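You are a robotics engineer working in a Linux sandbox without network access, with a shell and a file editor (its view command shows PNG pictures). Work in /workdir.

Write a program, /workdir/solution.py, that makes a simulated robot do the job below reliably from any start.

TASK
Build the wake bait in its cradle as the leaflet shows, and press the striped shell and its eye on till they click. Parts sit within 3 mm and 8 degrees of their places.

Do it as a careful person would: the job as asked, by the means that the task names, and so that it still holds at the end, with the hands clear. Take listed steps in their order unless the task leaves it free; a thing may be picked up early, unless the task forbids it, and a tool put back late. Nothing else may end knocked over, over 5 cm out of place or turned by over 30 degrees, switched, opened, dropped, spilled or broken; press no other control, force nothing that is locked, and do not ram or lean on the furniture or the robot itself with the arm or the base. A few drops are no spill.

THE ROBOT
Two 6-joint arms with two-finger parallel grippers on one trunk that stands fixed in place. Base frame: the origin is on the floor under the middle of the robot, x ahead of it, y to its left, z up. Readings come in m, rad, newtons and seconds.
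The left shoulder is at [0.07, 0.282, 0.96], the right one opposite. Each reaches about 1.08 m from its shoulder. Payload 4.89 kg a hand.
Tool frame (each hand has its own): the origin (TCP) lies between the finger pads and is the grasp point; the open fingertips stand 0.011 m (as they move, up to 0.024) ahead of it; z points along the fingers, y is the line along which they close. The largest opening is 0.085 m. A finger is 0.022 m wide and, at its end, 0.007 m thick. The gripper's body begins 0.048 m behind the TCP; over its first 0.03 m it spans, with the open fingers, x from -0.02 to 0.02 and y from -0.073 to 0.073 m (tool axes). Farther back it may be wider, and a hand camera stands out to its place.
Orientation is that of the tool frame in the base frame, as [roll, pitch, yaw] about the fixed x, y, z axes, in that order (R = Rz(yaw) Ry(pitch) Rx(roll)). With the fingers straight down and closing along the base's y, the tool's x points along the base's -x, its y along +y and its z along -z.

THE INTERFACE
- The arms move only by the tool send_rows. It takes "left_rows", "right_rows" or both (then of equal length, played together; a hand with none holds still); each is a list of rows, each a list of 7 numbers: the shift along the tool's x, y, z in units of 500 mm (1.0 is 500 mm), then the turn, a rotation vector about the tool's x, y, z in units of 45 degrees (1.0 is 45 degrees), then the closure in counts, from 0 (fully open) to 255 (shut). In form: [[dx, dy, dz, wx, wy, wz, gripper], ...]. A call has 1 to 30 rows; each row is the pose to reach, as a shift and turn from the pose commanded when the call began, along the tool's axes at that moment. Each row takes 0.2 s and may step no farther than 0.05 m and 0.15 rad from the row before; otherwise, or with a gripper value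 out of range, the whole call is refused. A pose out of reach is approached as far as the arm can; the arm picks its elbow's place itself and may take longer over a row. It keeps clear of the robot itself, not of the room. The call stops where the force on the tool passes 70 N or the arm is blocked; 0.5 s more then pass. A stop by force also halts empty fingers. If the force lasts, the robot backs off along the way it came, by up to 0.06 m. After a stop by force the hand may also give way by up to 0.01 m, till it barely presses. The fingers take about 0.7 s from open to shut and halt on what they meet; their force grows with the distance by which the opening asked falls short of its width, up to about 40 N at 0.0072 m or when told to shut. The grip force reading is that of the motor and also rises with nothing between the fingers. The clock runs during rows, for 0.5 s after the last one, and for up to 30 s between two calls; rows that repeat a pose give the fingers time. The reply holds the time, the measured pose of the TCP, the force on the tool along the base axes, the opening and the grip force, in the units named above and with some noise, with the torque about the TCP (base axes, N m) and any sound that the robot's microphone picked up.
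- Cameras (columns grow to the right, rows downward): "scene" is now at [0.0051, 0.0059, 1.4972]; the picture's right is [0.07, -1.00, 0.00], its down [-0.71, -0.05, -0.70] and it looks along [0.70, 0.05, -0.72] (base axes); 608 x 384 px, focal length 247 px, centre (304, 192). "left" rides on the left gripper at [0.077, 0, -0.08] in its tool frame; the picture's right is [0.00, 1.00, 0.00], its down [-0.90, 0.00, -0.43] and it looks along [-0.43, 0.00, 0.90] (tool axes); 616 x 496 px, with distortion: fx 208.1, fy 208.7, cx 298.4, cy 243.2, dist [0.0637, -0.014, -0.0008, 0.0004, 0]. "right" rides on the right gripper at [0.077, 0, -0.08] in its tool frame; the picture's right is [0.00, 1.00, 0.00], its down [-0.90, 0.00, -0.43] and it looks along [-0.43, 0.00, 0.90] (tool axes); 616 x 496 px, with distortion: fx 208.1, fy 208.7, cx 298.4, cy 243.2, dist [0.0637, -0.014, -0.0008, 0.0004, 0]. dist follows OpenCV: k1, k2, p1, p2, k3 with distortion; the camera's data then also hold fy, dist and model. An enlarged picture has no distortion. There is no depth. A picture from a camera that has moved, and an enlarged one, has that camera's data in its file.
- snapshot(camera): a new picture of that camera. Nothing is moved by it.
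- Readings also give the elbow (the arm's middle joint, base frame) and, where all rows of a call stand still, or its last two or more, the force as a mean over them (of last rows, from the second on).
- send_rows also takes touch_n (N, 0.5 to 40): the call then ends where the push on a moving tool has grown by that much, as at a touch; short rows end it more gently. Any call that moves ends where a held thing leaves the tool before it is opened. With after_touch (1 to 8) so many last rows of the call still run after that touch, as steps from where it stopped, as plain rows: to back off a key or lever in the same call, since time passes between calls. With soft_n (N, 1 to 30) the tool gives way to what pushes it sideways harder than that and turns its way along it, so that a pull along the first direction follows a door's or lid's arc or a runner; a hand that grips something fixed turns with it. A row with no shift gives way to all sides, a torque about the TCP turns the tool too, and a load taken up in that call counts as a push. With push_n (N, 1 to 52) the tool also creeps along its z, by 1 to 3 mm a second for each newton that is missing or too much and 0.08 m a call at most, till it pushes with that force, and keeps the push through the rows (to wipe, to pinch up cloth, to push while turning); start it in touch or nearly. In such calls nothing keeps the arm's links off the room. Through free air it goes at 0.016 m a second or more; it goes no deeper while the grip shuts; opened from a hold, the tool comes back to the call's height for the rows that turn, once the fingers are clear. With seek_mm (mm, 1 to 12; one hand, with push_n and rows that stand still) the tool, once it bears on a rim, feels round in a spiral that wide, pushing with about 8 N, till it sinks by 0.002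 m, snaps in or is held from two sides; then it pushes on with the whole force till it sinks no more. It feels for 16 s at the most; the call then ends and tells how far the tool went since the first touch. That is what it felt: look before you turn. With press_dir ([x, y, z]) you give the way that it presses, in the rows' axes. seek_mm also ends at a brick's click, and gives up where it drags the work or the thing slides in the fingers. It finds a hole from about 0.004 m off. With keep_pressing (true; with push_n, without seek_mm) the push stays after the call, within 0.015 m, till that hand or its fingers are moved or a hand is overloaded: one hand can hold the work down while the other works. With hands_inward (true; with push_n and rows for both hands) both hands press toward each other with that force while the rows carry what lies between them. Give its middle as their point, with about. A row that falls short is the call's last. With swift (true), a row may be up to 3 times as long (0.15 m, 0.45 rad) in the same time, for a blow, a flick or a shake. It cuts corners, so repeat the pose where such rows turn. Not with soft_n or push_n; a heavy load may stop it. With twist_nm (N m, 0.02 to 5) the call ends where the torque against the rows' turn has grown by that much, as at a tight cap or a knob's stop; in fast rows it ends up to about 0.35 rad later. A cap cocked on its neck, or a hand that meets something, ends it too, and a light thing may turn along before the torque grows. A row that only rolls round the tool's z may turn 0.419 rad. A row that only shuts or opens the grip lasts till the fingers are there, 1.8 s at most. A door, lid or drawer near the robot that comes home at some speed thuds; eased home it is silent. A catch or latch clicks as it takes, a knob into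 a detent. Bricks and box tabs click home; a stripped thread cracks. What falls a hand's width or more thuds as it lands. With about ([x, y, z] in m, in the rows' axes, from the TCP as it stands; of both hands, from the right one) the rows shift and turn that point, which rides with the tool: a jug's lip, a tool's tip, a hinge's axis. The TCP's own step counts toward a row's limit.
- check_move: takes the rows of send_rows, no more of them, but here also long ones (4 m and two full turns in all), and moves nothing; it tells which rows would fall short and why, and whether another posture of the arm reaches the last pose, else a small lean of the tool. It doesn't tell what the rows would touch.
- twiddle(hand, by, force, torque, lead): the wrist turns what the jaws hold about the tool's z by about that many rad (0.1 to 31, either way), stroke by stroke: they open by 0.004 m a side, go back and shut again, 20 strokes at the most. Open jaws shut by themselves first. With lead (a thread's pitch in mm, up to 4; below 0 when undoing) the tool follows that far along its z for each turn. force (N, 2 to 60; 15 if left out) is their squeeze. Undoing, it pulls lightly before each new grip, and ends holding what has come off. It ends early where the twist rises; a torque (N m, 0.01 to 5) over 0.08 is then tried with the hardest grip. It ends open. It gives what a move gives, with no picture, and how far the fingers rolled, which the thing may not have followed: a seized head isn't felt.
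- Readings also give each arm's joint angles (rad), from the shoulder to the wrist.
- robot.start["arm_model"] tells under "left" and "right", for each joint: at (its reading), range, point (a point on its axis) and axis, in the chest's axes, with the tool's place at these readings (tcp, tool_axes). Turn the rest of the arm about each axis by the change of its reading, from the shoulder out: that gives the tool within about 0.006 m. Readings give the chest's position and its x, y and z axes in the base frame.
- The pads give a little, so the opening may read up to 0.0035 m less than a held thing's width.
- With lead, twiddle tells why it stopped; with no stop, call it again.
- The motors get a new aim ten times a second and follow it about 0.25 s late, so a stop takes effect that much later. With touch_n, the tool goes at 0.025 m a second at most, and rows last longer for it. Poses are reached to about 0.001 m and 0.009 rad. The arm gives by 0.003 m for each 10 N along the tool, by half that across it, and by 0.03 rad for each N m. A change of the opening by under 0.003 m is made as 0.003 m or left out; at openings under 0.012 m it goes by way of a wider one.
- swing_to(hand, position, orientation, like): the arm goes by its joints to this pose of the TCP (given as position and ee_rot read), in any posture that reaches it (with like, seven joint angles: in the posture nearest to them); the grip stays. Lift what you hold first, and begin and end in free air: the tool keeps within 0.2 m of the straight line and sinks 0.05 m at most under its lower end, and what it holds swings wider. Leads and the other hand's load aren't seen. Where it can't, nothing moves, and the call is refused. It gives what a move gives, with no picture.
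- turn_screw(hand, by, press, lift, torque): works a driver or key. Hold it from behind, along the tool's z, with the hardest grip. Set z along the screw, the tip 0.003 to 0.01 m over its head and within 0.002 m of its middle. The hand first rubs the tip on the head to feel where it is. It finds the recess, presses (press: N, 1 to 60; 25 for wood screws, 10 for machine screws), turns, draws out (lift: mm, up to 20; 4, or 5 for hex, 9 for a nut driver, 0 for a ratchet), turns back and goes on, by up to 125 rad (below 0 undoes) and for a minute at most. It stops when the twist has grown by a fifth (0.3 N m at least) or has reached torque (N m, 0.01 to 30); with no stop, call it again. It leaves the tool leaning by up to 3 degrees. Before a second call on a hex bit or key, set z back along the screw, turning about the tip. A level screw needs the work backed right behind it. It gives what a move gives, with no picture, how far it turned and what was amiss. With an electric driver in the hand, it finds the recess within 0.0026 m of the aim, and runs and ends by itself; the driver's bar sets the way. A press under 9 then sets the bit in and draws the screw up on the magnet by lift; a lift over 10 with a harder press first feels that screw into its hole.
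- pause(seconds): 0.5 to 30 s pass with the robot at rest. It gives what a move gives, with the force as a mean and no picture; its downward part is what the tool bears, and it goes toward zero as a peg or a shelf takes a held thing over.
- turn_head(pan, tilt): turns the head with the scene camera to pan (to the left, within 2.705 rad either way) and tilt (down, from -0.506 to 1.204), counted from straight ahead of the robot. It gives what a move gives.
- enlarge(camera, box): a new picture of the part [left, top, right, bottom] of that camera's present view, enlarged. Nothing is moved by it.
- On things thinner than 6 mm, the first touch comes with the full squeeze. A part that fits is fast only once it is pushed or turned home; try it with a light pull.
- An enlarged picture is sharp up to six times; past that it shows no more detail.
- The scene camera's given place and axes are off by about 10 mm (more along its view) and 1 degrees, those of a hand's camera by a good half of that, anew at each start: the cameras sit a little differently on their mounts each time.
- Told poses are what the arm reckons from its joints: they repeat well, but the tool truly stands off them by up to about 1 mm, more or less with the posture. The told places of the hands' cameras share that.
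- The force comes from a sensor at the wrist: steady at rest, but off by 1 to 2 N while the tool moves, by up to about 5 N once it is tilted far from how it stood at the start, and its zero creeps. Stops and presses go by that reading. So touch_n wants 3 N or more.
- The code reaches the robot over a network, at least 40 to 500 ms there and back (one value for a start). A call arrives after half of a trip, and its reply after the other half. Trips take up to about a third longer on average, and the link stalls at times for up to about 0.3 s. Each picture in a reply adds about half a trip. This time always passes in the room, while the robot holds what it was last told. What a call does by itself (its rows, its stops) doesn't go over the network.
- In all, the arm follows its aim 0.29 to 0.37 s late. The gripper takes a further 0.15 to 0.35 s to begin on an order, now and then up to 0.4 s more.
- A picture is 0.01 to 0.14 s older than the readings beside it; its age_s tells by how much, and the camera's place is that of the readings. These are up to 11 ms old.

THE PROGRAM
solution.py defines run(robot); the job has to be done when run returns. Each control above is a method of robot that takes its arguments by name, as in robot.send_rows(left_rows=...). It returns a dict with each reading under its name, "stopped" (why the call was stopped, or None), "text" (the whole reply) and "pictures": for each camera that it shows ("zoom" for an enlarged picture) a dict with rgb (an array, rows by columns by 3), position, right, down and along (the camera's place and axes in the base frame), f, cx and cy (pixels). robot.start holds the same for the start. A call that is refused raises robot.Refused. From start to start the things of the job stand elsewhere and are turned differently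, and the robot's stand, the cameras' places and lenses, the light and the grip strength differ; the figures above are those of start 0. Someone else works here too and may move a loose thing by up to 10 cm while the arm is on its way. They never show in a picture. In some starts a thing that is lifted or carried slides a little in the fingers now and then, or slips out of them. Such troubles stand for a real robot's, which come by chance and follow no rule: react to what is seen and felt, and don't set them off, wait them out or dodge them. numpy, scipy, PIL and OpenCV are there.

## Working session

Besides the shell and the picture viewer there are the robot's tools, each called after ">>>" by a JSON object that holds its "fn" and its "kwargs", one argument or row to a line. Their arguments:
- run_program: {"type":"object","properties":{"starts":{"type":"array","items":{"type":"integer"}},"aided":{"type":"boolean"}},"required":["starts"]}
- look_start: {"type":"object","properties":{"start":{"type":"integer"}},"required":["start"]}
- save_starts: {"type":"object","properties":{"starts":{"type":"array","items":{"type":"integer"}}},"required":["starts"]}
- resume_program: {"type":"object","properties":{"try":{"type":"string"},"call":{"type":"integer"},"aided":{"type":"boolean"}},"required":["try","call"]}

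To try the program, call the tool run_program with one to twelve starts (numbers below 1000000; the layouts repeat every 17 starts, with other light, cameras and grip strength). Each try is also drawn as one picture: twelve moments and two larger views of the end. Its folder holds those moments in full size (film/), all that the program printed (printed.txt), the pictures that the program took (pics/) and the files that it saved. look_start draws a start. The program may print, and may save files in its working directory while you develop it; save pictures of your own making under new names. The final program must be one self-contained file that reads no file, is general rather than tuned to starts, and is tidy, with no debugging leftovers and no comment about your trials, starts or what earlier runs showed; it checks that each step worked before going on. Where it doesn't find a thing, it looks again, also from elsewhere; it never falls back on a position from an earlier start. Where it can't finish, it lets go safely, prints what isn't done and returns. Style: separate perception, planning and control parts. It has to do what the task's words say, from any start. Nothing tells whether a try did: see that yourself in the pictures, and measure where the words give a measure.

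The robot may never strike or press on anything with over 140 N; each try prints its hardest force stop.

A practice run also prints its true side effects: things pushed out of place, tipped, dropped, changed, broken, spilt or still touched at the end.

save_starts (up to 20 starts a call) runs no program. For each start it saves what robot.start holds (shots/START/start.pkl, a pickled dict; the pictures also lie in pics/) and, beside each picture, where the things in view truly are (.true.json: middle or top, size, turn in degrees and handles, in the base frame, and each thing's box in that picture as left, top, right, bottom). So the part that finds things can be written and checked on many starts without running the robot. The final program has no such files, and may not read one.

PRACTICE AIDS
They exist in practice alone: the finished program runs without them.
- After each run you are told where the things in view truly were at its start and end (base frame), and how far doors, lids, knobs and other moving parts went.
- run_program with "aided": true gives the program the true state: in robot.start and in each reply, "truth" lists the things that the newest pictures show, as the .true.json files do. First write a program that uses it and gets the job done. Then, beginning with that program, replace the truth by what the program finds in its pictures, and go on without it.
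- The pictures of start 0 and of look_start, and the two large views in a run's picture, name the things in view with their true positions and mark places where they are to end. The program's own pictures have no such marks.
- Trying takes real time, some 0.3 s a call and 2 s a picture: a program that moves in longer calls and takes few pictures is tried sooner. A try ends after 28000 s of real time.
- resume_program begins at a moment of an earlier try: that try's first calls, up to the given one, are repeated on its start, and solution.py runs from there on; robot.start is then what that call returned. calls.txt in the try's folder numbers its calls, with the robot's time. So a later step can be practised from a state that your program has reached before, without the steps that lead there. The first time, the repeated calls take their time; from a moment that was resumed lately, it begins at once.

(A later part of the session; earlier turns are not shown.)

>>> {"fn": "run_program", "kwargs": {
  "starts": [0,2,3,5,6,7,10,11,13,16],
  "aided": true
}}

```text
start 0: the program ran to its end; ended at 256 s after 147 calls; force stops 0; side effects: none; picture: runs/024_start0/film.png
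truly, at the start (base frame, m): lure cradle middle [0.71, -0.05, 0.764], turned 1.0 degrees; pocketed lure shell middle [0.891, 0.155, 0.758], turned -88.0 degrees; ballast slug middle [0.742, 0.315, 0.749], turned 104.0 degrees; rattle ball middle [0.671, 0.205, 0.767], turned -90.0 degrees; ballast slug middle [0.693, 0.328, 0.745], turned 179.0 degrees; rattle ball middle [0.721, 0.205, 0.767], turned -90.0 degrees; ballast slug middle [0.749, 0.242, 0.758], turned -22.0 degrees; rattle ball middle [0.771, 0.205, 0.767], turned -90.0 degrees; hook hanger middle [0.906, -0.192, 0.758], turned -56.0 degrees; hook hanger middle [0.887, -0.049, 0.758], turned -87.0 degrees; hook hanger middle [0.97, 0.09, 0.75], turned -122.0 degrees; hook hanger middle [0.654, -0.17, 0.758], turned -47.0 degrees; diving lip middle [0.73, -0.22, 0.768], turned -90.0 degrees; striped lure shell middle [0.726, 0.094, 0.758], turned -17.0 degrees; lure eye middle [0.86, -0.222, 0.756], turned -131.0 degrees; teal t-shirt middle [0.776, 0.464, 0.779], its own corners (two of the hem, then the upper outer ends) [[0.771, 0.383, 0.746], [0.753, 0.459, 0.745], [0.874, 0.48, 0.745], [0.703, 0.403, 0.747]], the middle of its top edge [0.829, 0.555, 0.746], 17% lying open
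truly, at the end (base frame, m): lure cradle middle [0.71, -0.05, 0.764], turned 1.0 degrees; pocketed lure shell middle [0.891, 0.155, 0.758], turned -88.0 degrees; ballast slug middle [0.742, 0.315, 0.749], turned 104.0 degrees; rattle ball middle [0.671, 0.205, 0.767], turned -90.0 degrees; ballast slug middle [0.693, 0.328, 0.745], turned 179.0 degrees; rattle ball middle [0.721, 0.205, 0.767], turned -90.0 degrees; ballast slug middle [0.749, 0.242, 0.758], turned -22.0 degrees; rattle ball middle [0.771, 0.205, 0.767], turned -90.0 degrees; hook hanger middle [0.906, -0.192, 0.758], turned -56.0 degrees; hook hanger middle [0.887, -0.049, 0.758], turned -87.0 degrees; hook hanger middle [0.97, 0.09, 0.75], turned -122.0 degrees; hook hanger middle [0.654, -0.17, 0.758], turned -46.0 degrees; diving lip middle [0.73, -0.22, 0.768], turned -90.0 degrees; striped lure shell middle [0.726, 0.094, 0.758], turned -17.0 degrees; lure eye middle [0.86, -0.222, 0.756], turned -131.0 degrees; wake bait kit board middle [0.796, 0.025, 0.752], turned -90.0 degrees
cameras calibrated to 0.16 mm [765.07 764.49] 12
cradle [708.84 -49.22 764.78] rpy [ 0.  -0.   0.5] ['[16.59 -0.29 19.71] rpy [ 0.3 -1.1  0.3]', '[ -2.47  -1.58 -17.5 ] rpy [-0.4 -0.4  0.5]']
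board [759.84  37.28 748.78] rpy [ 0.  0. 90.] (0.585, 0.40800000000000003)
t 4.288331713 82
t 6.5027411 147

start 2: the program ran to its end; ended at 265 s after 138 calls; force stops 0; side effects: none; picture: runs/024_start2/film.png
truly, at the start (base frame, m): lure cradle middle [0.786, 0.025, 0.764], turned -90.0 degrees; pocketed lure shell middle [0.925, 0.17, 0.758], turned 63.0 degrees; ballast slug middle [0.696, 0.179, 0.758], turned -89.0 degrees; rattle ball middle [0.721, 0.205, 0.767], turned -90.0 degrees; ballast slug middle [0.751, 0.303, 0.758], turned -15.0 degrees; rattle ball middle [0.771, 0.205, 0.767], turned -90.0 degrees; ballast slug middle [0.845, 0.295, 0.758], turned 40.0 degrees; rattle ball middle [0.821, 0.205, 0.767], turned -90.0 degrees; hook hanger middle [0.856, -0.211, 0.762], turned -42.0 degrees; hook hanger middle [0.977, 0.034, 0.758], turned -13.0 degrees; hook hanger middle [0.872, -0.118, 0.758], turned 124.0 degrees; hook hanger middle [0.689, -0.028, 0.758], turned 29.0 degrees; diving lip middle [0.78, -0.22, 0.768], turned -90.0 degrees; striped lure shell middle [0.948, -0.12, 0.758], turned 83.0 degrees; lure eye middle [0.758, -0.196, 0.756], turned 110.0 degrees
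truly, at the end (base frame, m): lure cradle middle [0.786, 0.025, 0.764], turned -90.0 degrees; pocketed lure shell middle [0.925, 0.17, 0.758], turned 63.0 degrees; ballast slug middle [0.696, 0.179, 0.758], turned -89.0 degrees; rattle ball middle [0.721, 0.205, 0.767], turned -90.0 degrees; ballast slug middle [0.751, 0.303, 0.758], turned -15.0 degrees; rattle ball middle [0.771, 0.205, 0.767], turned -90.0 degrees; ballast slug middle [0.845, 0.295, 0.758], turned 40.0 degrees; rattle ball middle [0.821, 0.205, 0.767], turned -90.0 degrees; hook hanger middle [0.856, -0.211, 0.762], turned -41.0 degrees; hook hanger middle [0.977, 0.034, 0.758], turned -13.0 degrees; hook hanger middle [0.689, -0.028, 0.758], turned 29.0 degrees; diving lip middle [0.78, -0.22, 0.768], turned -90.0 degrees; striped lure shell middle [0.948, -0.12, 0.758], turned 83.0 degrees; lure eye middle [0.758, -0.196, 0.756], turned 110.0 degrees; wake bait kit board middle [0.846, 0.025, 0.752], turned -90.0 degrees; shallow basket middle [0.836, 0.455, 0.78], turned 0.0 degrees
cameras calibrated to 0.33 mm [765.6  764.63] 12
cradle [785.86  24.17 765.11] rpy [ -0.    0.  -90.3] ['[ 4.76 -1.16  3.92] rpy [ 0.  -0.3  1.8]', '[-15.36  -5.74  24.34] rpy [-1.5  0.1  0.9]']
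board [836.86 -97.83 749.11] rpy [ 0.  0. 90.] (0.792, 0.33)
t 4.1418556749999995 81
t 7.8903786 138

start 3: the program ran to its end; ended at 274 s after 148 calls; force stops 0; side effects: none; picture: runs/024_start3/film.png
truly, at the start (base frame, m): lure cradle middle [0.717, 0.052, 0.764], turned 90.0 degrees; pocketed lure shell middle [0.885, 0.127, 0.758], turned 94.0 degrees; ballast slug middle [0.775, 0.314, 0.749], turned 60.0 degrees; rattle ball middle [0.671, 0.205, 0.767], turned -90.0 degrees; ballast slug middle [0.612, 0.227, 0.746], turned -93.0 degrees; rattle ball middle [0.721, 0.205, 0.767], turned -90.0 degrees; ballast slug middle [0.631, 0.272, 0.758], turned -75.0 degrees; rattle ball middle [0.771, 0.205, 0.767], turned -90.0 degrees; hook hanger middle [0.597, 0.049, 0.745], turned 148.0 degrees; hook hanger middle [0.948, 0.021, 0.758], turned 106.0 degrees; hook hanger middle [0.801, -0.125, 0.754], turned 90.0 degrees; hook hanger middle [0.836, -0.266, 0.745], turned 14.0 degrees; diving lip middle [0.73, -0.22, 0.768], turned -90.0 degrees; striped lure shell middle [0.867, -0.122, 0.758], turned -94.0 degrees; lure eye middle [0.727, -0.247, 0.756], turned 22.0 degrees; teal t-shirt middle [0.776, 0.464, 0.779], its own corners (two of the hem, then the upper outer ends) [[0.771, 0.383, 0.746], [0.753, 0.459, 0.745], [0.874, 0.48, 0.745], [0.703, 0.403, 0.747]], the middle of its top edge [0.829, 0.555, 0.746], 17% lying open
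truly, at the end (base frame, m): lure cradle middle [0.717, 0.052, 0.764], turned 91.0 degrees; pocketed lure shell middle [0.885, 0.127, 0.758], turned 94.0 degrees; ballast slug middle [0.775, 0.314, 0.749], turned 60.0 degrees; rattle ball middle [0.671, 0.205, 0.767], turned -90.0 degrees; ballast slug middle [0.612, 0.227, 0.746], turned -93.0 degrees; rattle ball middle [0.721, 0.205, 0.767], turned -90.0 degrees; ballast slug middle [0.631, 0.272, 0.758], turned -75.0 degrees; rattle ball middle [0.771, 0.205, 0.767], turned -90.0 degrees; hook hanger middle [0.597, 0.049, 0.745], turned 148.0 degrees; hook hanger middle [0.948, 0.021, 0.758], turned 106.0 degrees; hook hanger middle [0.801, -0.125, 0.754], turned 90.0 degrees; hook hanger middle [0.836, -0.266, 0.745], turned 14.0 degrees; striped lure shell middle [0.867, -0.122, 0.758], turned -94.0 degrees; wake bait kit board middle [0.796, 0.025, 0.752], turned -90.0 degrees; shallow basket middle [0.786, 0.455, 0.78], turned 0.0 degrees; teal t-shirt middle [0.776, 0.464, 0.779], its own corners (two of the hem, then the upper outer ends) [[0.771, 0.383, 0.746], [0.753, 0.459, 0.745], [0.874, 0.48, 0.745], [0.703, 0.403, 0.747]], the middle of its top edge [0.829, 0.555, 0.746], 17% lying open
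cameras calibrated to 0.12 mm [764.89 764.68] 12
cradle [716.91  51.25 764.78] rpy [-0.  -0.  90.6] ['[9.53 6.04 0.86] rpy [-1.9  0.3  0.7]', '[ 9.79 -6.06 19.  ] rpy [-0.   0.4 -0.5]']
board [784.84  26.69 748.78] rpy [ 0.   0.  91.3] (0.5557294464111329, 0.34944705963134765)
t 4.338369974 84
t 6.538095586 148

start 5: the program ran to its end; ended at 242 s after 135 calls; force stops 0; side effects: none; picture: runs/024_start5/film.png
truly, at the start (base frame, m): lure cradle middle [0.786, 0.075, 0.764], turned -90.0 degrees; pocketed lure shell middle [0.922, 0.238, 0.758], turned -101.0 degrees; ballast slug middle [0.833, 0.287, 0.758], turned -16.0 degrees; rattle ball middle [0.721, 0.255, 0.767], turned -90.0 degrees; ballast slug middle [0.703, 0.15, 0.758], turned -176.0 degrees; rattle ball middle [0.771, 0.255, 0.767], turned -90.0 degrees; ballast slug middle [0.684, 0.216, 0.758], turned -171.0 degrees; rattle ball middle [0.821, 0.255, 0.767], turned -90.0 degrees; hook hanger middle [0.761, -0.196, 0.758], turned 157.0 degrees; hook hanger middle [0.858, -0.087, 0.758], turned -25.0 degrees; hook hanger middle [0.821, -0.102, 0.766], turned -90.0 degrees; hook hanger middle [0.684, -0.178, 0.758], turned -166.0 degrees; diving lip middle [0.78, -0.17, 0.768], turned -90.0 degrees; striped lure shell middle [0.941, -0.035, 0.758], turned -92.0 degrees; lure eye middle [0.726, -0.128, 0.756], turned 3.0 degrees; teal t-shirt middle [0.826, 0.514, 0.779], its own corners (two of the hem, then the upper outer ends) [[0.821, 0.433, 0.746], [0.803, 0.509, 0.745], [0.924, 0.53, 0.745], [0.753, 0.453, 0.747]], the middle of its top edge [0.879, 0.605, 0.746], 17% lying open
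truly, at the end (base frame, m): lure cradle middle [0.786, 0.075, 0.764], turned -90.0 degrees; pocketed lure shell middle [0.922, 0.238, 0.758], turned -101.0 degrees; ballast slug middle [0.833, 0.287, 0.758], turned -16.0 degrees; rattle ball middle [0.721, 0.255, 0.767], turned -90.0 degrees; ballast slug middle [0.703, 0.15, 0.758], turned -176.0 degrees; rattle ball middle [0.771, 0.255, 0.767], turned -90.0 degrees; ballast slug middle [0.684, 0.216, 0.758], turned -171.0 degrees; rattle ball middle [0.821, 0.255, 0.767], turned -90.0 degrees; hook hanger middle [0.761, -0.196, 0.758], turned 157.0 degrees; hook hanger middle [0.821, -0.102, 0.766], turned -90.0 degrees; hook hanger middle [0.684, -0.178, 0.758], turned -166.0 degrees; diving lip middle [0.78, -0.17, 0.768], turned -90.0 degrees; striped lure shell middle [0.941, -0.035, 0.758], turned -92.0 degrees; lure eye middle [0.726, -0.128, 0.756], turned 3.0 degrees; wake bait kit board middle [0.846, 0.075, 0.752], turned -90.0 degrees; shallow basket middle [0.836, 0.505, 0.78], turned 0.0 degrees
cameras calibrated to 0.31 mm [765.38 765.19] 12
cradle [787.23  73.48 765.29] rpy [  0.   -0.  -89.9] ['[-6.96 16.37  5.78] rpy [0.3 2.9 0.1]', '[ 2.17 10.55 27.4 ] rpy [ 0.6 -0.3  1.3]']
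board [884.77  20.75 749.29] rpy [ 0.   0.  89.3] (0.644338851928711, 0.40670549011230467)
t 4.204029563 81
t 6.162306112 135

start 6: the program ran to its end; ended at 288 s after 147 calls; force stops 0; side effects: none; picture: runs/024_start6/film.png
truly, at the start (base frame, m): lure cradle middle [0.786, 0.025, 0.764], turned -90.0 degrees; pocketed lure shell middle [0.941, 0.155, 0.758], turned -88.0 degrees; ballast slug middle [0.993, 0.237, 0.758], turned 21.0 degrees; rattle ball middle [0.721, 0.205, 0.767], turned -90.0 degrees; ballast slug middle [0.883, 0.291, 0.758], turned -94.0 degrees; rattle ball middle [0.771, 0.205, 0.767], turned -90.0 degrees; ballast slug middle [0.707, 0.293, 0.758], turned 164.0 degrees; rattle ball middle [0.821, 0.205, 0.767], turned -90.0 degrees; hook hanger middle [0.683, -0.036, 0.758], turned 75.0 degrees; hook hanger middle [0.879, 0.006, 0.758], turned -79.0 degrees; hook hanger middle [0.8, -0.136, 0.766], turned 73.0 degrees; hook hanger middle [0.922, -0.252, 0.758], turned -29.0 degrees; diving lip middle [0.78, -0.22, 0.768], turned -90.0 degrees; striped lure shell middle [0.941, -0.085, 0.758], turned -92.0 degrees; lure eye middle [0.734, -0.245, 0.756], turned 171.0 degrees; teal t-shirt middle [0.826, 0.464, 0.779], its own corners (two of the hem, then the upper outer ends) [[0.821, 0.383, 0.746], [0.803, 0.459, 0.745], [0.924, 0.48, 0.745], [0.753, 0.403, 0.747]], the middle of its top edge [0.879, 0.555, 0.746], 17% lying open
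truly, at the end (base frame, m): lure cradle middle [0.786, 0.025, 0.764], turned -90.0 degrees; pocketed lure shell middle [0.947, 0.22, 0.758], turned -88.0 degrees; ballast slug middle [0.993, 0.237, 0.758], turned 21.0 degrees; rattle ball middle [0.721, 0.205, 0.767], turned -90.0 degrees; ballast slug middle [0.883, 0.291, 0.758], turned -94.0 degrees; rattle ball middle [0.771, 0.205, 0.767], turned -90.0 degrees; ballast slug middle [0.707, 0.293, 0.758], turned 164.0 degrees; rattle ball middle [0.821, 0.205, 0.767], turned -90.0 degrees; hook hanger middle [0.683, -0.036, 0.758], turned 75.0 degrees; hook hanger middle [0.879, 0.006, 0.758], turned -79.0 degrees; hook hanger middle [0.8, -0.136, 0.766], turned 73.0 degrees; hook hanger middle [0.922, -0.252, 0.758], turned -29.0 degrees; diving lip middle [0.78, -0.22, 0.768], turned -90.0 degrees; striped lure shell middle [0.941, -0.085, 0.758], turned -92.0 degrees; wake bait kit board middle [0.846, 0.025, 0.752], turned -90.0 degrees; teal t-shirt middle [0.826, 0.464, 0.779], its own corners (two of the hem, then the upper outer ends) [[0.821, 0.383, 0.746], [0.803, 0.459, 0.745], [0.924, 0.48, 0.745], [0.753, 0.403, 0.747]], the middle of its top edge [0.879, 0.555, 0.746], 17% lying open
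cameras calibrated to 0.35 mm [764.65 764.55] 12
cradle [785.4  24.4 764.6] rpy [  0.    0.  -90.1] ['[ 12.51 -12.75  15.43] rpy [-0.7 -0.9  0.1]', '[ 2.5   6.13 -8.57] rpy [-0.2  0.6  0.9]']
board [847.95  21.47 748.6 ] rpy [ 0.   0.  89.6] (0.5607953796386719, 0.33959900665283205)
t 4.265555711999999 83
t 6.4920182959999995 147

start 7: the program ran to its end; ended at 258 s after 138 calls; force stops 0; side effects: none; picture: runs/024_start7/film.png
truly, at the start (base frame, m): lure cradle middle [0.736, 0.025, 0.764], turned -90.0 degrees; pocketed lure shell middle [0.898, 0.13, 0.758], turned 82.0 degrees; ballast slug middle [0.603, 0.297, 0.745], turned -90.0 degrees; rattle ball middle [0.671, 0.205, 0.767], turned -90.0 degrees; ballast slug middle [0.635, 0.122, 0.758], turned -96.0 degrees; rattle ball middle [0.721, 0.205, 0.767], turned -90.0 degrees; ballast slug middle [0.847, 0.311, 0.749], turned -93.0 degrees; rattle ball middle [0.771, 0.205, 0.767], turned -90.0 degrees; hook hanger middle [0.606, -0.038, 0.745], turned -75.0 degrees; hook hanger middle [0.824, -0.056, 0.758], turned -117.0 degrees; hook hanger middle [0.961, -0.149, 0.758], turned 3.0 degrees; hook hanger middle [0.843, -0.203, 0.758], turned -166.0 degrees; diving lip middle [0.73, -0.22, 0.768], turned -90.0 degrees; striped lure shell middle [0.891, -0.085, 0.758], turned -92.0 degrees; lure eye middle [0.753, -0.174, 0.756], turned -171.0 degrees; teal t-shirt middle [0.776, 0.464, 0.779], its own corners (two of the hem, then the upper outer ends) [[0.771, 0.384, 0.746], [0.753, 0.459, 0.745], [0.874, 0.481, 0.745], [0.703, 0.404, 0.747]], the middle of its top edge [0.829, 0.556, 0.746], 17% lying open
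truly, at the end (base frame, m): lure cradle middle [0.736, 0.025, 0.764], turned -90.0 degrees; pocketed lure shell middle [0.898, 0.13, 0.758], turned 82.0 degrees; ballast slug middle [0.603, 0.297, 0.745], turned -90.0 degrees; rattle ball middle [0.671, 0.205, 0.767], turned -90.0 degrees; ballast slug middle [0.635, 0.122, 0.758], turned -96.0 degrees; rattle ball middle [0.721, 0.205, 0.767], turned -90.0 degrees; ballast slug middle [0.847, 0.311, 0.749], turned -93.0 degrees; rattle ball middle [0.771, 0.205, 0.767], turned -90.0 degrees; hook hanger middle [0.606, -0.038, 0.745], turned -75.0 degrees; hook hanger middle [0.824, -0.056, 0.758], turned -117.0 degrees; hook hanger middle [0.961, -0.149, 0.758], turned 3.0 degrees; hook hanger middle [0.843, -0.203, 0.758], turned -166.0 degrees; striped lure shell middle [0.891, -0.085, 0.758], turned -92.0 degrees; lure eye middle [0.753, -0.174, 0.756], turned -171.0 degrees; wake bait kit board middle [0.796, 0.025, 0.752], turned -90.0 degrees; shallow basket middle [0.786, 0.455, 0.78], turned 0.0 degrees
cameras calibrated to 0.18 mm [764.71 764.69] 12
cradle [735.44  24.64 764.71] rpy [ -0.   -0.  -89.8] ['[-3.01  3.16 -6.16] rpy [ 0.7  0.8 -0.3]', '[  6.74  -3.06 -13.95] rpy [-0.8 -0.4  0.3]']
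board [780.44  21.14 748.71] rpy [ 0.  0. 90.] (0.561, 0.366)
t 4.19807733 82
t 6.215367209 138

start 10: the program ran to its end; ended at 236 s after 136 calls; force stops 0; side effects: none; picture: runs/024_start10/film.png
truly, at the start (base frame, m): lure cradle middle [0.736, 0.075, 0.764], turned -90.0 degrees; pocketed lure shell middle [0.891, 0.205, 0.758], turned -88.0 degrees; ballast slug middle [0.667, 0.216, 0.758], turned 163.0 degrees; rattle ball middle [0.671, 0.255, 0.767], turned -90.0 degrees; ballast slug middle [0.818, 0.305, 0.758], turned -3.0 degrees; rattle ball middle [0.721, 0.255, 0.767], turned -90.0 degrees; ballast slug middle [0.901, 0.322, 0.758], turned 161.0 degrees; rattle ball middle [0.771, 0.255, 0.767], turned -90.0 degrees; hook hanger middle [0.858, -0.171, 0.758], turned -89.0 degrees; hook hanger middle [0.83, 0.002, 0.758], turned -90.0 degrees; hook hanger middle [0.624, -0.077, 0.758], turned 135.0 degrees; diving lip middle [0.73, -0.17, 0.768], turned -90.0 degrees; striped lure shell middle [0.891, -0.035, 0.758], turned -92.0 degrees; lure eye middle [0.667, -0.122, 0.756], turned -139.0 degrees; teal t-shirt middle [0.776, 0.514, 0.779], its own corners (two of the hem, then the upper outer ends) [[0.771, 0.433, 0.746], [0.753, 0.509, 0.745], [0.874, 0.53, 0.745], [0.703, 0.453, 0.747]], the middle of its top edge [0.829, 0.605, 0.746], 17% lying open; shallow basket middle [0.786, 0.505, 0.78], turned 0.0 degrees
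truly, at the end (base frame, m): lure cradle middle [0.736, 0.075, 0.764], turned -90.0 degrees; pocketed lure shell middle [0.891, 0.205, 0.758], turned -88.0 degrees; ballast slug middle [0.667, 0.216, 0.758], turned 163.0 degrees; rattle ball middle [0.671, 0.255, 0.767], turned -90.0 degrees; ballast slug middle [0.818, 0.305, 0.758], turned -4.0 degrees; rattle ball middle [0.721, 0.255, 0.767], turned -90.0 degrees; ballast slug middle [0.901, 0.322, 0.758], turned 160.0 degrees; rattle ball middle [0.771, 0.255, 0.767], turned -90.0 degrees; hook hanger middle [0.858, -0.171, 0.758], turned -89.0 degrees; hook hanger middle [0.83, 0.002, 0.758], turned -90.0 degrees; hook hanger middle [0.624, -0.077, 0.758], turned 135.0 degrees; diving lip middle [0.73, -0.17, 0.768], turned -90.0 degrees; striped lure shell middle [0.891, -0.035, 0.758], turned -92.0 degrees; lure eye middle [0.667, -0.122, 0.756], turned -139.0 degrees; wake bait kit board middle [0.796, 0.075, 0.752], turned -90.0 degrees; wake bait leaflet middle [1.114, 0.163, 0.873], turned -80.0 degrees
cameras calibrated to 0.17 mm [765.04 765.01] 12
cradle [735.45  74.36 765.06] rpy [  0.    0.  -89.9] ['[ 1.98  1.08 -0.38] rpy [ 0.3 -0.3 -0.5]', '[-2.92 -2.76  0.03] rpy [-0.7  0.2  0.2]']
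board [796.95  73.86 749.06] rpy [ 0.  0. 90.] (0.555, 0.339)
t 4.137752849 82
t 6.128990886 136

start 11: the program ran to its end; ended at 287 s after 138 calls; force stops 0; side effects: none; picture: runs/024_start11/film.png
truly, at the start (base frame, m): lure cradle middle [0.736, 0.075, 0.764], turned -90.0 degrees; pocketed lure shell middle [0.891, 0.205, 0.758], turned -88.0 degrees; ballast slug middle [0.88, 0.346, 0.758], turned 169.0 degrees; rattle ball middle [0.671, 0.255, 0.767], turned -90.0 degrees; ballast slug middle [0.638, 0.309, 0.758], turned -116.0 degrees; rattle ball middle [0.721, 0.255, 0.767], turned -90.0 degrees; ballast slug middle [0.631, 0.103, 0.758], turned 113.0 degrees; rattle ball middle [0.771, 0.255, 0.767], turned -90.0 degrees; hook hanger middle [0.719, -0.117, 0.758], turned 65.0 degrees; hook hanger middle [0.965, 0.016, 0.758], turned -63.0 degrees; hook hanger middle [0.829, 0.089, 0.758], turned -90.0 degrees; hook hanger middle [0.839, -0.222, 0.745], turned -8.0 degrees; diving lip middle [0.73, -0.17, 0.768], turned -90.0 degrees; striped lure shell middle [0.891, -0.035, 0.758], turned -92.0 degrees; lure eye middle [0.702, -0.2, 0.756], turned 58.0 degrees; folded teal t-shirt middle [0.782, -0.352, 0.792], turned -90.0 degrees
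truly, at the end (base frame, m): lure cradle middle [0.736, 0.075, 0.764], turned -90.0 degrees; pocketed lure shell middle [0.891, 0.205, 0.758], turned -88.0 degrees; ballast slug middle [0.88, 0.346, 0.758], turned 169.0 degrees; rattle ball middle [0.671, 0.255, 0.767], turned -90.0 degrees; ballast slug middle [0.638, 0.309, 0.758], turned -116.0 degrees; rattle ball middle [0.721, 0.255, 0.767], turned -90.0 degrees; ballast slug middle [0.631, 0.103, 0.758], turned 113.0 degrees; rattle ball middle [0.771, 0.255, 0.767], turned -90.0 degrees; hook hanger middle [0.719, -0.117, 0.758], turned 65.0 degrees; hook hanger middle [0.829, 0.089, 0.758], turned -90.0 degrees; hook hanger middle [0.839, -0.222, 0.745], turned -8.0 degrees; diving lip middle [0.73, -0.17, 0.768], turned -90.0 degrees; striped lure shell middle [0.891, -0.035, 0.758], turned -92.0 degrees; lure eye middle [0.702, -0.2, 0.756], turned 58.0 degrees; wake bait kit board middle [0.796, 0.075, 0.752], turned -90.0 degrees; shallow basket middle [0.786, 0.505, 0.78], turned 0.0 degrees
cameras calibrated to 0.40 mm [764.83 765.47] 12
cradle [736.5   75.   765.15] rpy [  0.    0.  -90.4] ['[-12.83  12.55 -10.81] rpy [-0.3  0.8  1.1]', '[-18.49  -8.42  -6.86] rpy [-0.8  0.4  0.1]']
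board [795.    62.5  749.15] rpy [ 0.  0. 90.] (0.579, 0.34500000000000003)
t 4.222607378999999 81
t 6.256932215 138

start 13: the program ran to its end; ended at 265 s after 139 calls; force stops 0; side effects: none; picture: runs/024_start13/film.png
truly, at the start (base frame, m): lure cradle middle [0.736, 0.025, 0.764], turned -90.0 degrees; pocketed lure shell middle [0.887, 0.206, 0.758], turned 97.0 degrees; ballast slug middle [0.632, 0.01, 0.758], turned -45.0 degrees; rattle ball middle [0.671, 0.205, 0.767], turned -90.0 degrees; ballast slug middle [0.64, 0.158, 0.758], turned -153.0 degrees; rattle ball middle [0.721, 0.205, 0.767], turned -90.0 degrees; ballast slug middle [0.827, 0.242, 0.758], turned -40.0 degrees; rattle ball middle [0.771, 0.205, 0.767], turned -90.0 degrees; hook hanger middle [0.753, -0.165, 0.758], turned -110.0 degrees; hook hanger middle [0.721, -0.152, 0.766], turned -90.0 degrees; hook hanger middle [0.816, -0.052, 0.758], turned -92.0 degrees; hook hanger middle [0.892, -0.212, 0.758], turned 95.0 degrees; diving lip middle [0.73, -0.22, 0.768], turned -90.0 degrees; striped lure shell middle [0.916, -0.062, 0.758], turned -75.0 degrees; lure eye middle [0.871, -0.28, 0.747], turned 151.0 degrees; teal t-shirt middle [0.776, 0.464, 0.779], its own corners (two of the hem, then the upper outer ends) [[0.771, 0.383, 0.746], [0.753, 0.459, 0.745], [0.874, 0.48, 0.745], [0.703, 0.403, 0.747]], the middle of its top edge [0.829, 0.555, 0.746], 17% lying open
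truly, at the end (base frame, m): lure cradle middle [0.736, 0.025, 0.764], turned -90.0 degrees; pocketed lure shell middle [0.887, 0.206, 0.758], turned 97.0 degrees; ballast slug middle [0.632, 0.01, 0.758], turned -45.0 degrees; rattle ball middle [0.671, 0.205, 0.767], turned -90.0 degrees; ballast slug middle [0.64, 0.158, 0.758], turned -153.0 degrees; rattle ball middle [0.721, 0.205, 0.767], turned -90.0 degrees; ballast slug middle [0.827, 0.242, 0.758], turned -40.0 degrees; rattle ball middle [0.771, 0.205, 0.767], turned -90.0 degrees; hook hanger middle [0.753, -0.165, 0.758], turned -110.0 degrees; hook hanger middle [0.721, -0.152, 0.766], turned -90.0 degrees; hook hanger middle [0.816, -0.052, 0.758], turned -92.0 degrees; hook hanger middle [0.892, -0.212, 0.758], turned 95.0 degrees; diving lip middle [0.73, -0.22, 0.768], turned -90.0 degrees; striped lure shell middle [0.916, -0.062, 0.758], turned -75.0 degrees; lure eye middle [0.871, -0.28, 0.747], turned 151.0 degrees; wake bait kit board middle [0.796, 0.025, 0.752], turned -90.0 degrees
cameras calibrated to 0.17 mm [763.46 764.95] 12
cradle [734.79  24.87 764.21] rpy [  0.   0. -90.] ['[ 25.98 -33.58  -4.43] rpy [-1.  -0.1  0.2]', '[ -1.5    9.79 -16.35] rpy [-0.4  0.2  0.4]']
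board [794.28  21.1  748.21] rpy [ 0.   0.  89.7] (0.568207763671875, 0.34425283813476565)
t 4.363893636999999 82
t 6.474748556 139

start 16: the program ran to its end; ended at 283 s after 140 calls; force stops 0; side effects: none; picture: runs/024_start16/film.png
truly, at the start (base frame, m): lure cradle middle [0.836, 0.025, 0.764], turned -90.0 degrees; pocketed lure shell middle [0.991, 0.155, 0.758], turned -88.0 degrees; ballast slug middle [0.753, 0.237, 0.758], turned -172.0 degrees; rattle ball middle [0.771, 0.205, 0.767], turned -90.0 degrees; ballast slug middle [0.756, 0.08, 0.758], turned 141.0 degrees; rattle ball middle [0.821, 0.205, 0.767], turned -90.0 degrees; ballast slug middle [0.753, -0.001, 0.758], turned -65.0 degrees; rattle ball middle [0.871, 0.205, 0.767], turned -90.0 degrees; hook hanger middle [0.945, -0.221, 0.758], turned -27.0 degrees; hook hanger middle [0.8, -0.122, 0.758], turned 36.0 degrees; hook hanger middle [0.894, -0.221, 0.762], turned 39.0 degrees; diving lip middle [0.83, -0.22, 0.768], turned -90.0 degrees; striped lure shell middle [1.033, -0.142, 0.758], turned 83.0 degrees; lure eye middle [0.855, -0.183, 0.756], turned -50.0 degrees; folded teal t-shirt middle [0.882, -0.402, 0.792], turned -90.0 degrees; folded teal t-shirt middle [0.887, -0.407, 0.771], turned -89.0 degrees
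truly, at the end (base frame, m): lure cradle middle [0.836, 0.025, 0.764], turned -90.0 degrees; pocketed lure shell middle [0.991, 0.155, 0.758], turned -88.0 degrees; ballast slug middle [0.753, 0.237, 0.758], turned -172.0 degrees; rattle ball middle [0.771, 0.205, 0.767], turned -90.0 degrees; ballast slug middle [0.756, 0.08, 0.758], turned 141.0 degrees; rattle ball middle [0.821, 0.205, 0.767], turned -90.0 degrees; ballast slug middle [0.753, -0.001, 0.758], turned -65.0 degrees; rattle ball middle [0.871, 0.205, 0.767], turned -90.0 degrees; hook hanger middle [0.8, -0.122, 0.758], turned 36.0 degrees; hook hanger middle [0.894, -0.221, 0.762], turned 39.0 degrees; diving lip middle [0.83, -0.22, 0.768], turned -90.0 degrees; striped lure shell middle [1.033, -0.142, 0.758], turned 83.0 degrees; lure eye middle [0.855, -0.183, 0.756], turned -50.0 degrees; wake bait kit board middle [0.896, 0.025, 0.752], turned -90.0 degrees; shallow basket middle [0.886, 0.455, 0.78], turned 0.0 degrees; teal t-shirt middle [0.876, 0.464, 0.779], its own corners (two of the hem, then the upper outer ends) [[0.871, 0.384, 0.746], [0.853, 0.459, 0.745], [0.974, 0.481, 0.745], [0.803, 0.404, 0.747]], the middle of its top edge [0.929, 0.556, 0.746], 17% lying open
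cameras calibrated to 0.16 mm [764.73 764.31] 12
cradle [835.84  25.12 764.52] rpy [  0.  -0. -91.] ['[ 3.55 -2.71 -0.48] rpy [-0.4 -1.5 -0.2]', '[ 8.12 -5.   -6.75] rpy [-0.  -0.5  2.7]']
board [896.94  26.48 748.52] rpy [ 0.   0.  87.8] (0.5583943176269531, 0.3380342559814453)
t 4.339035563 84
t 6.339306188 140
```

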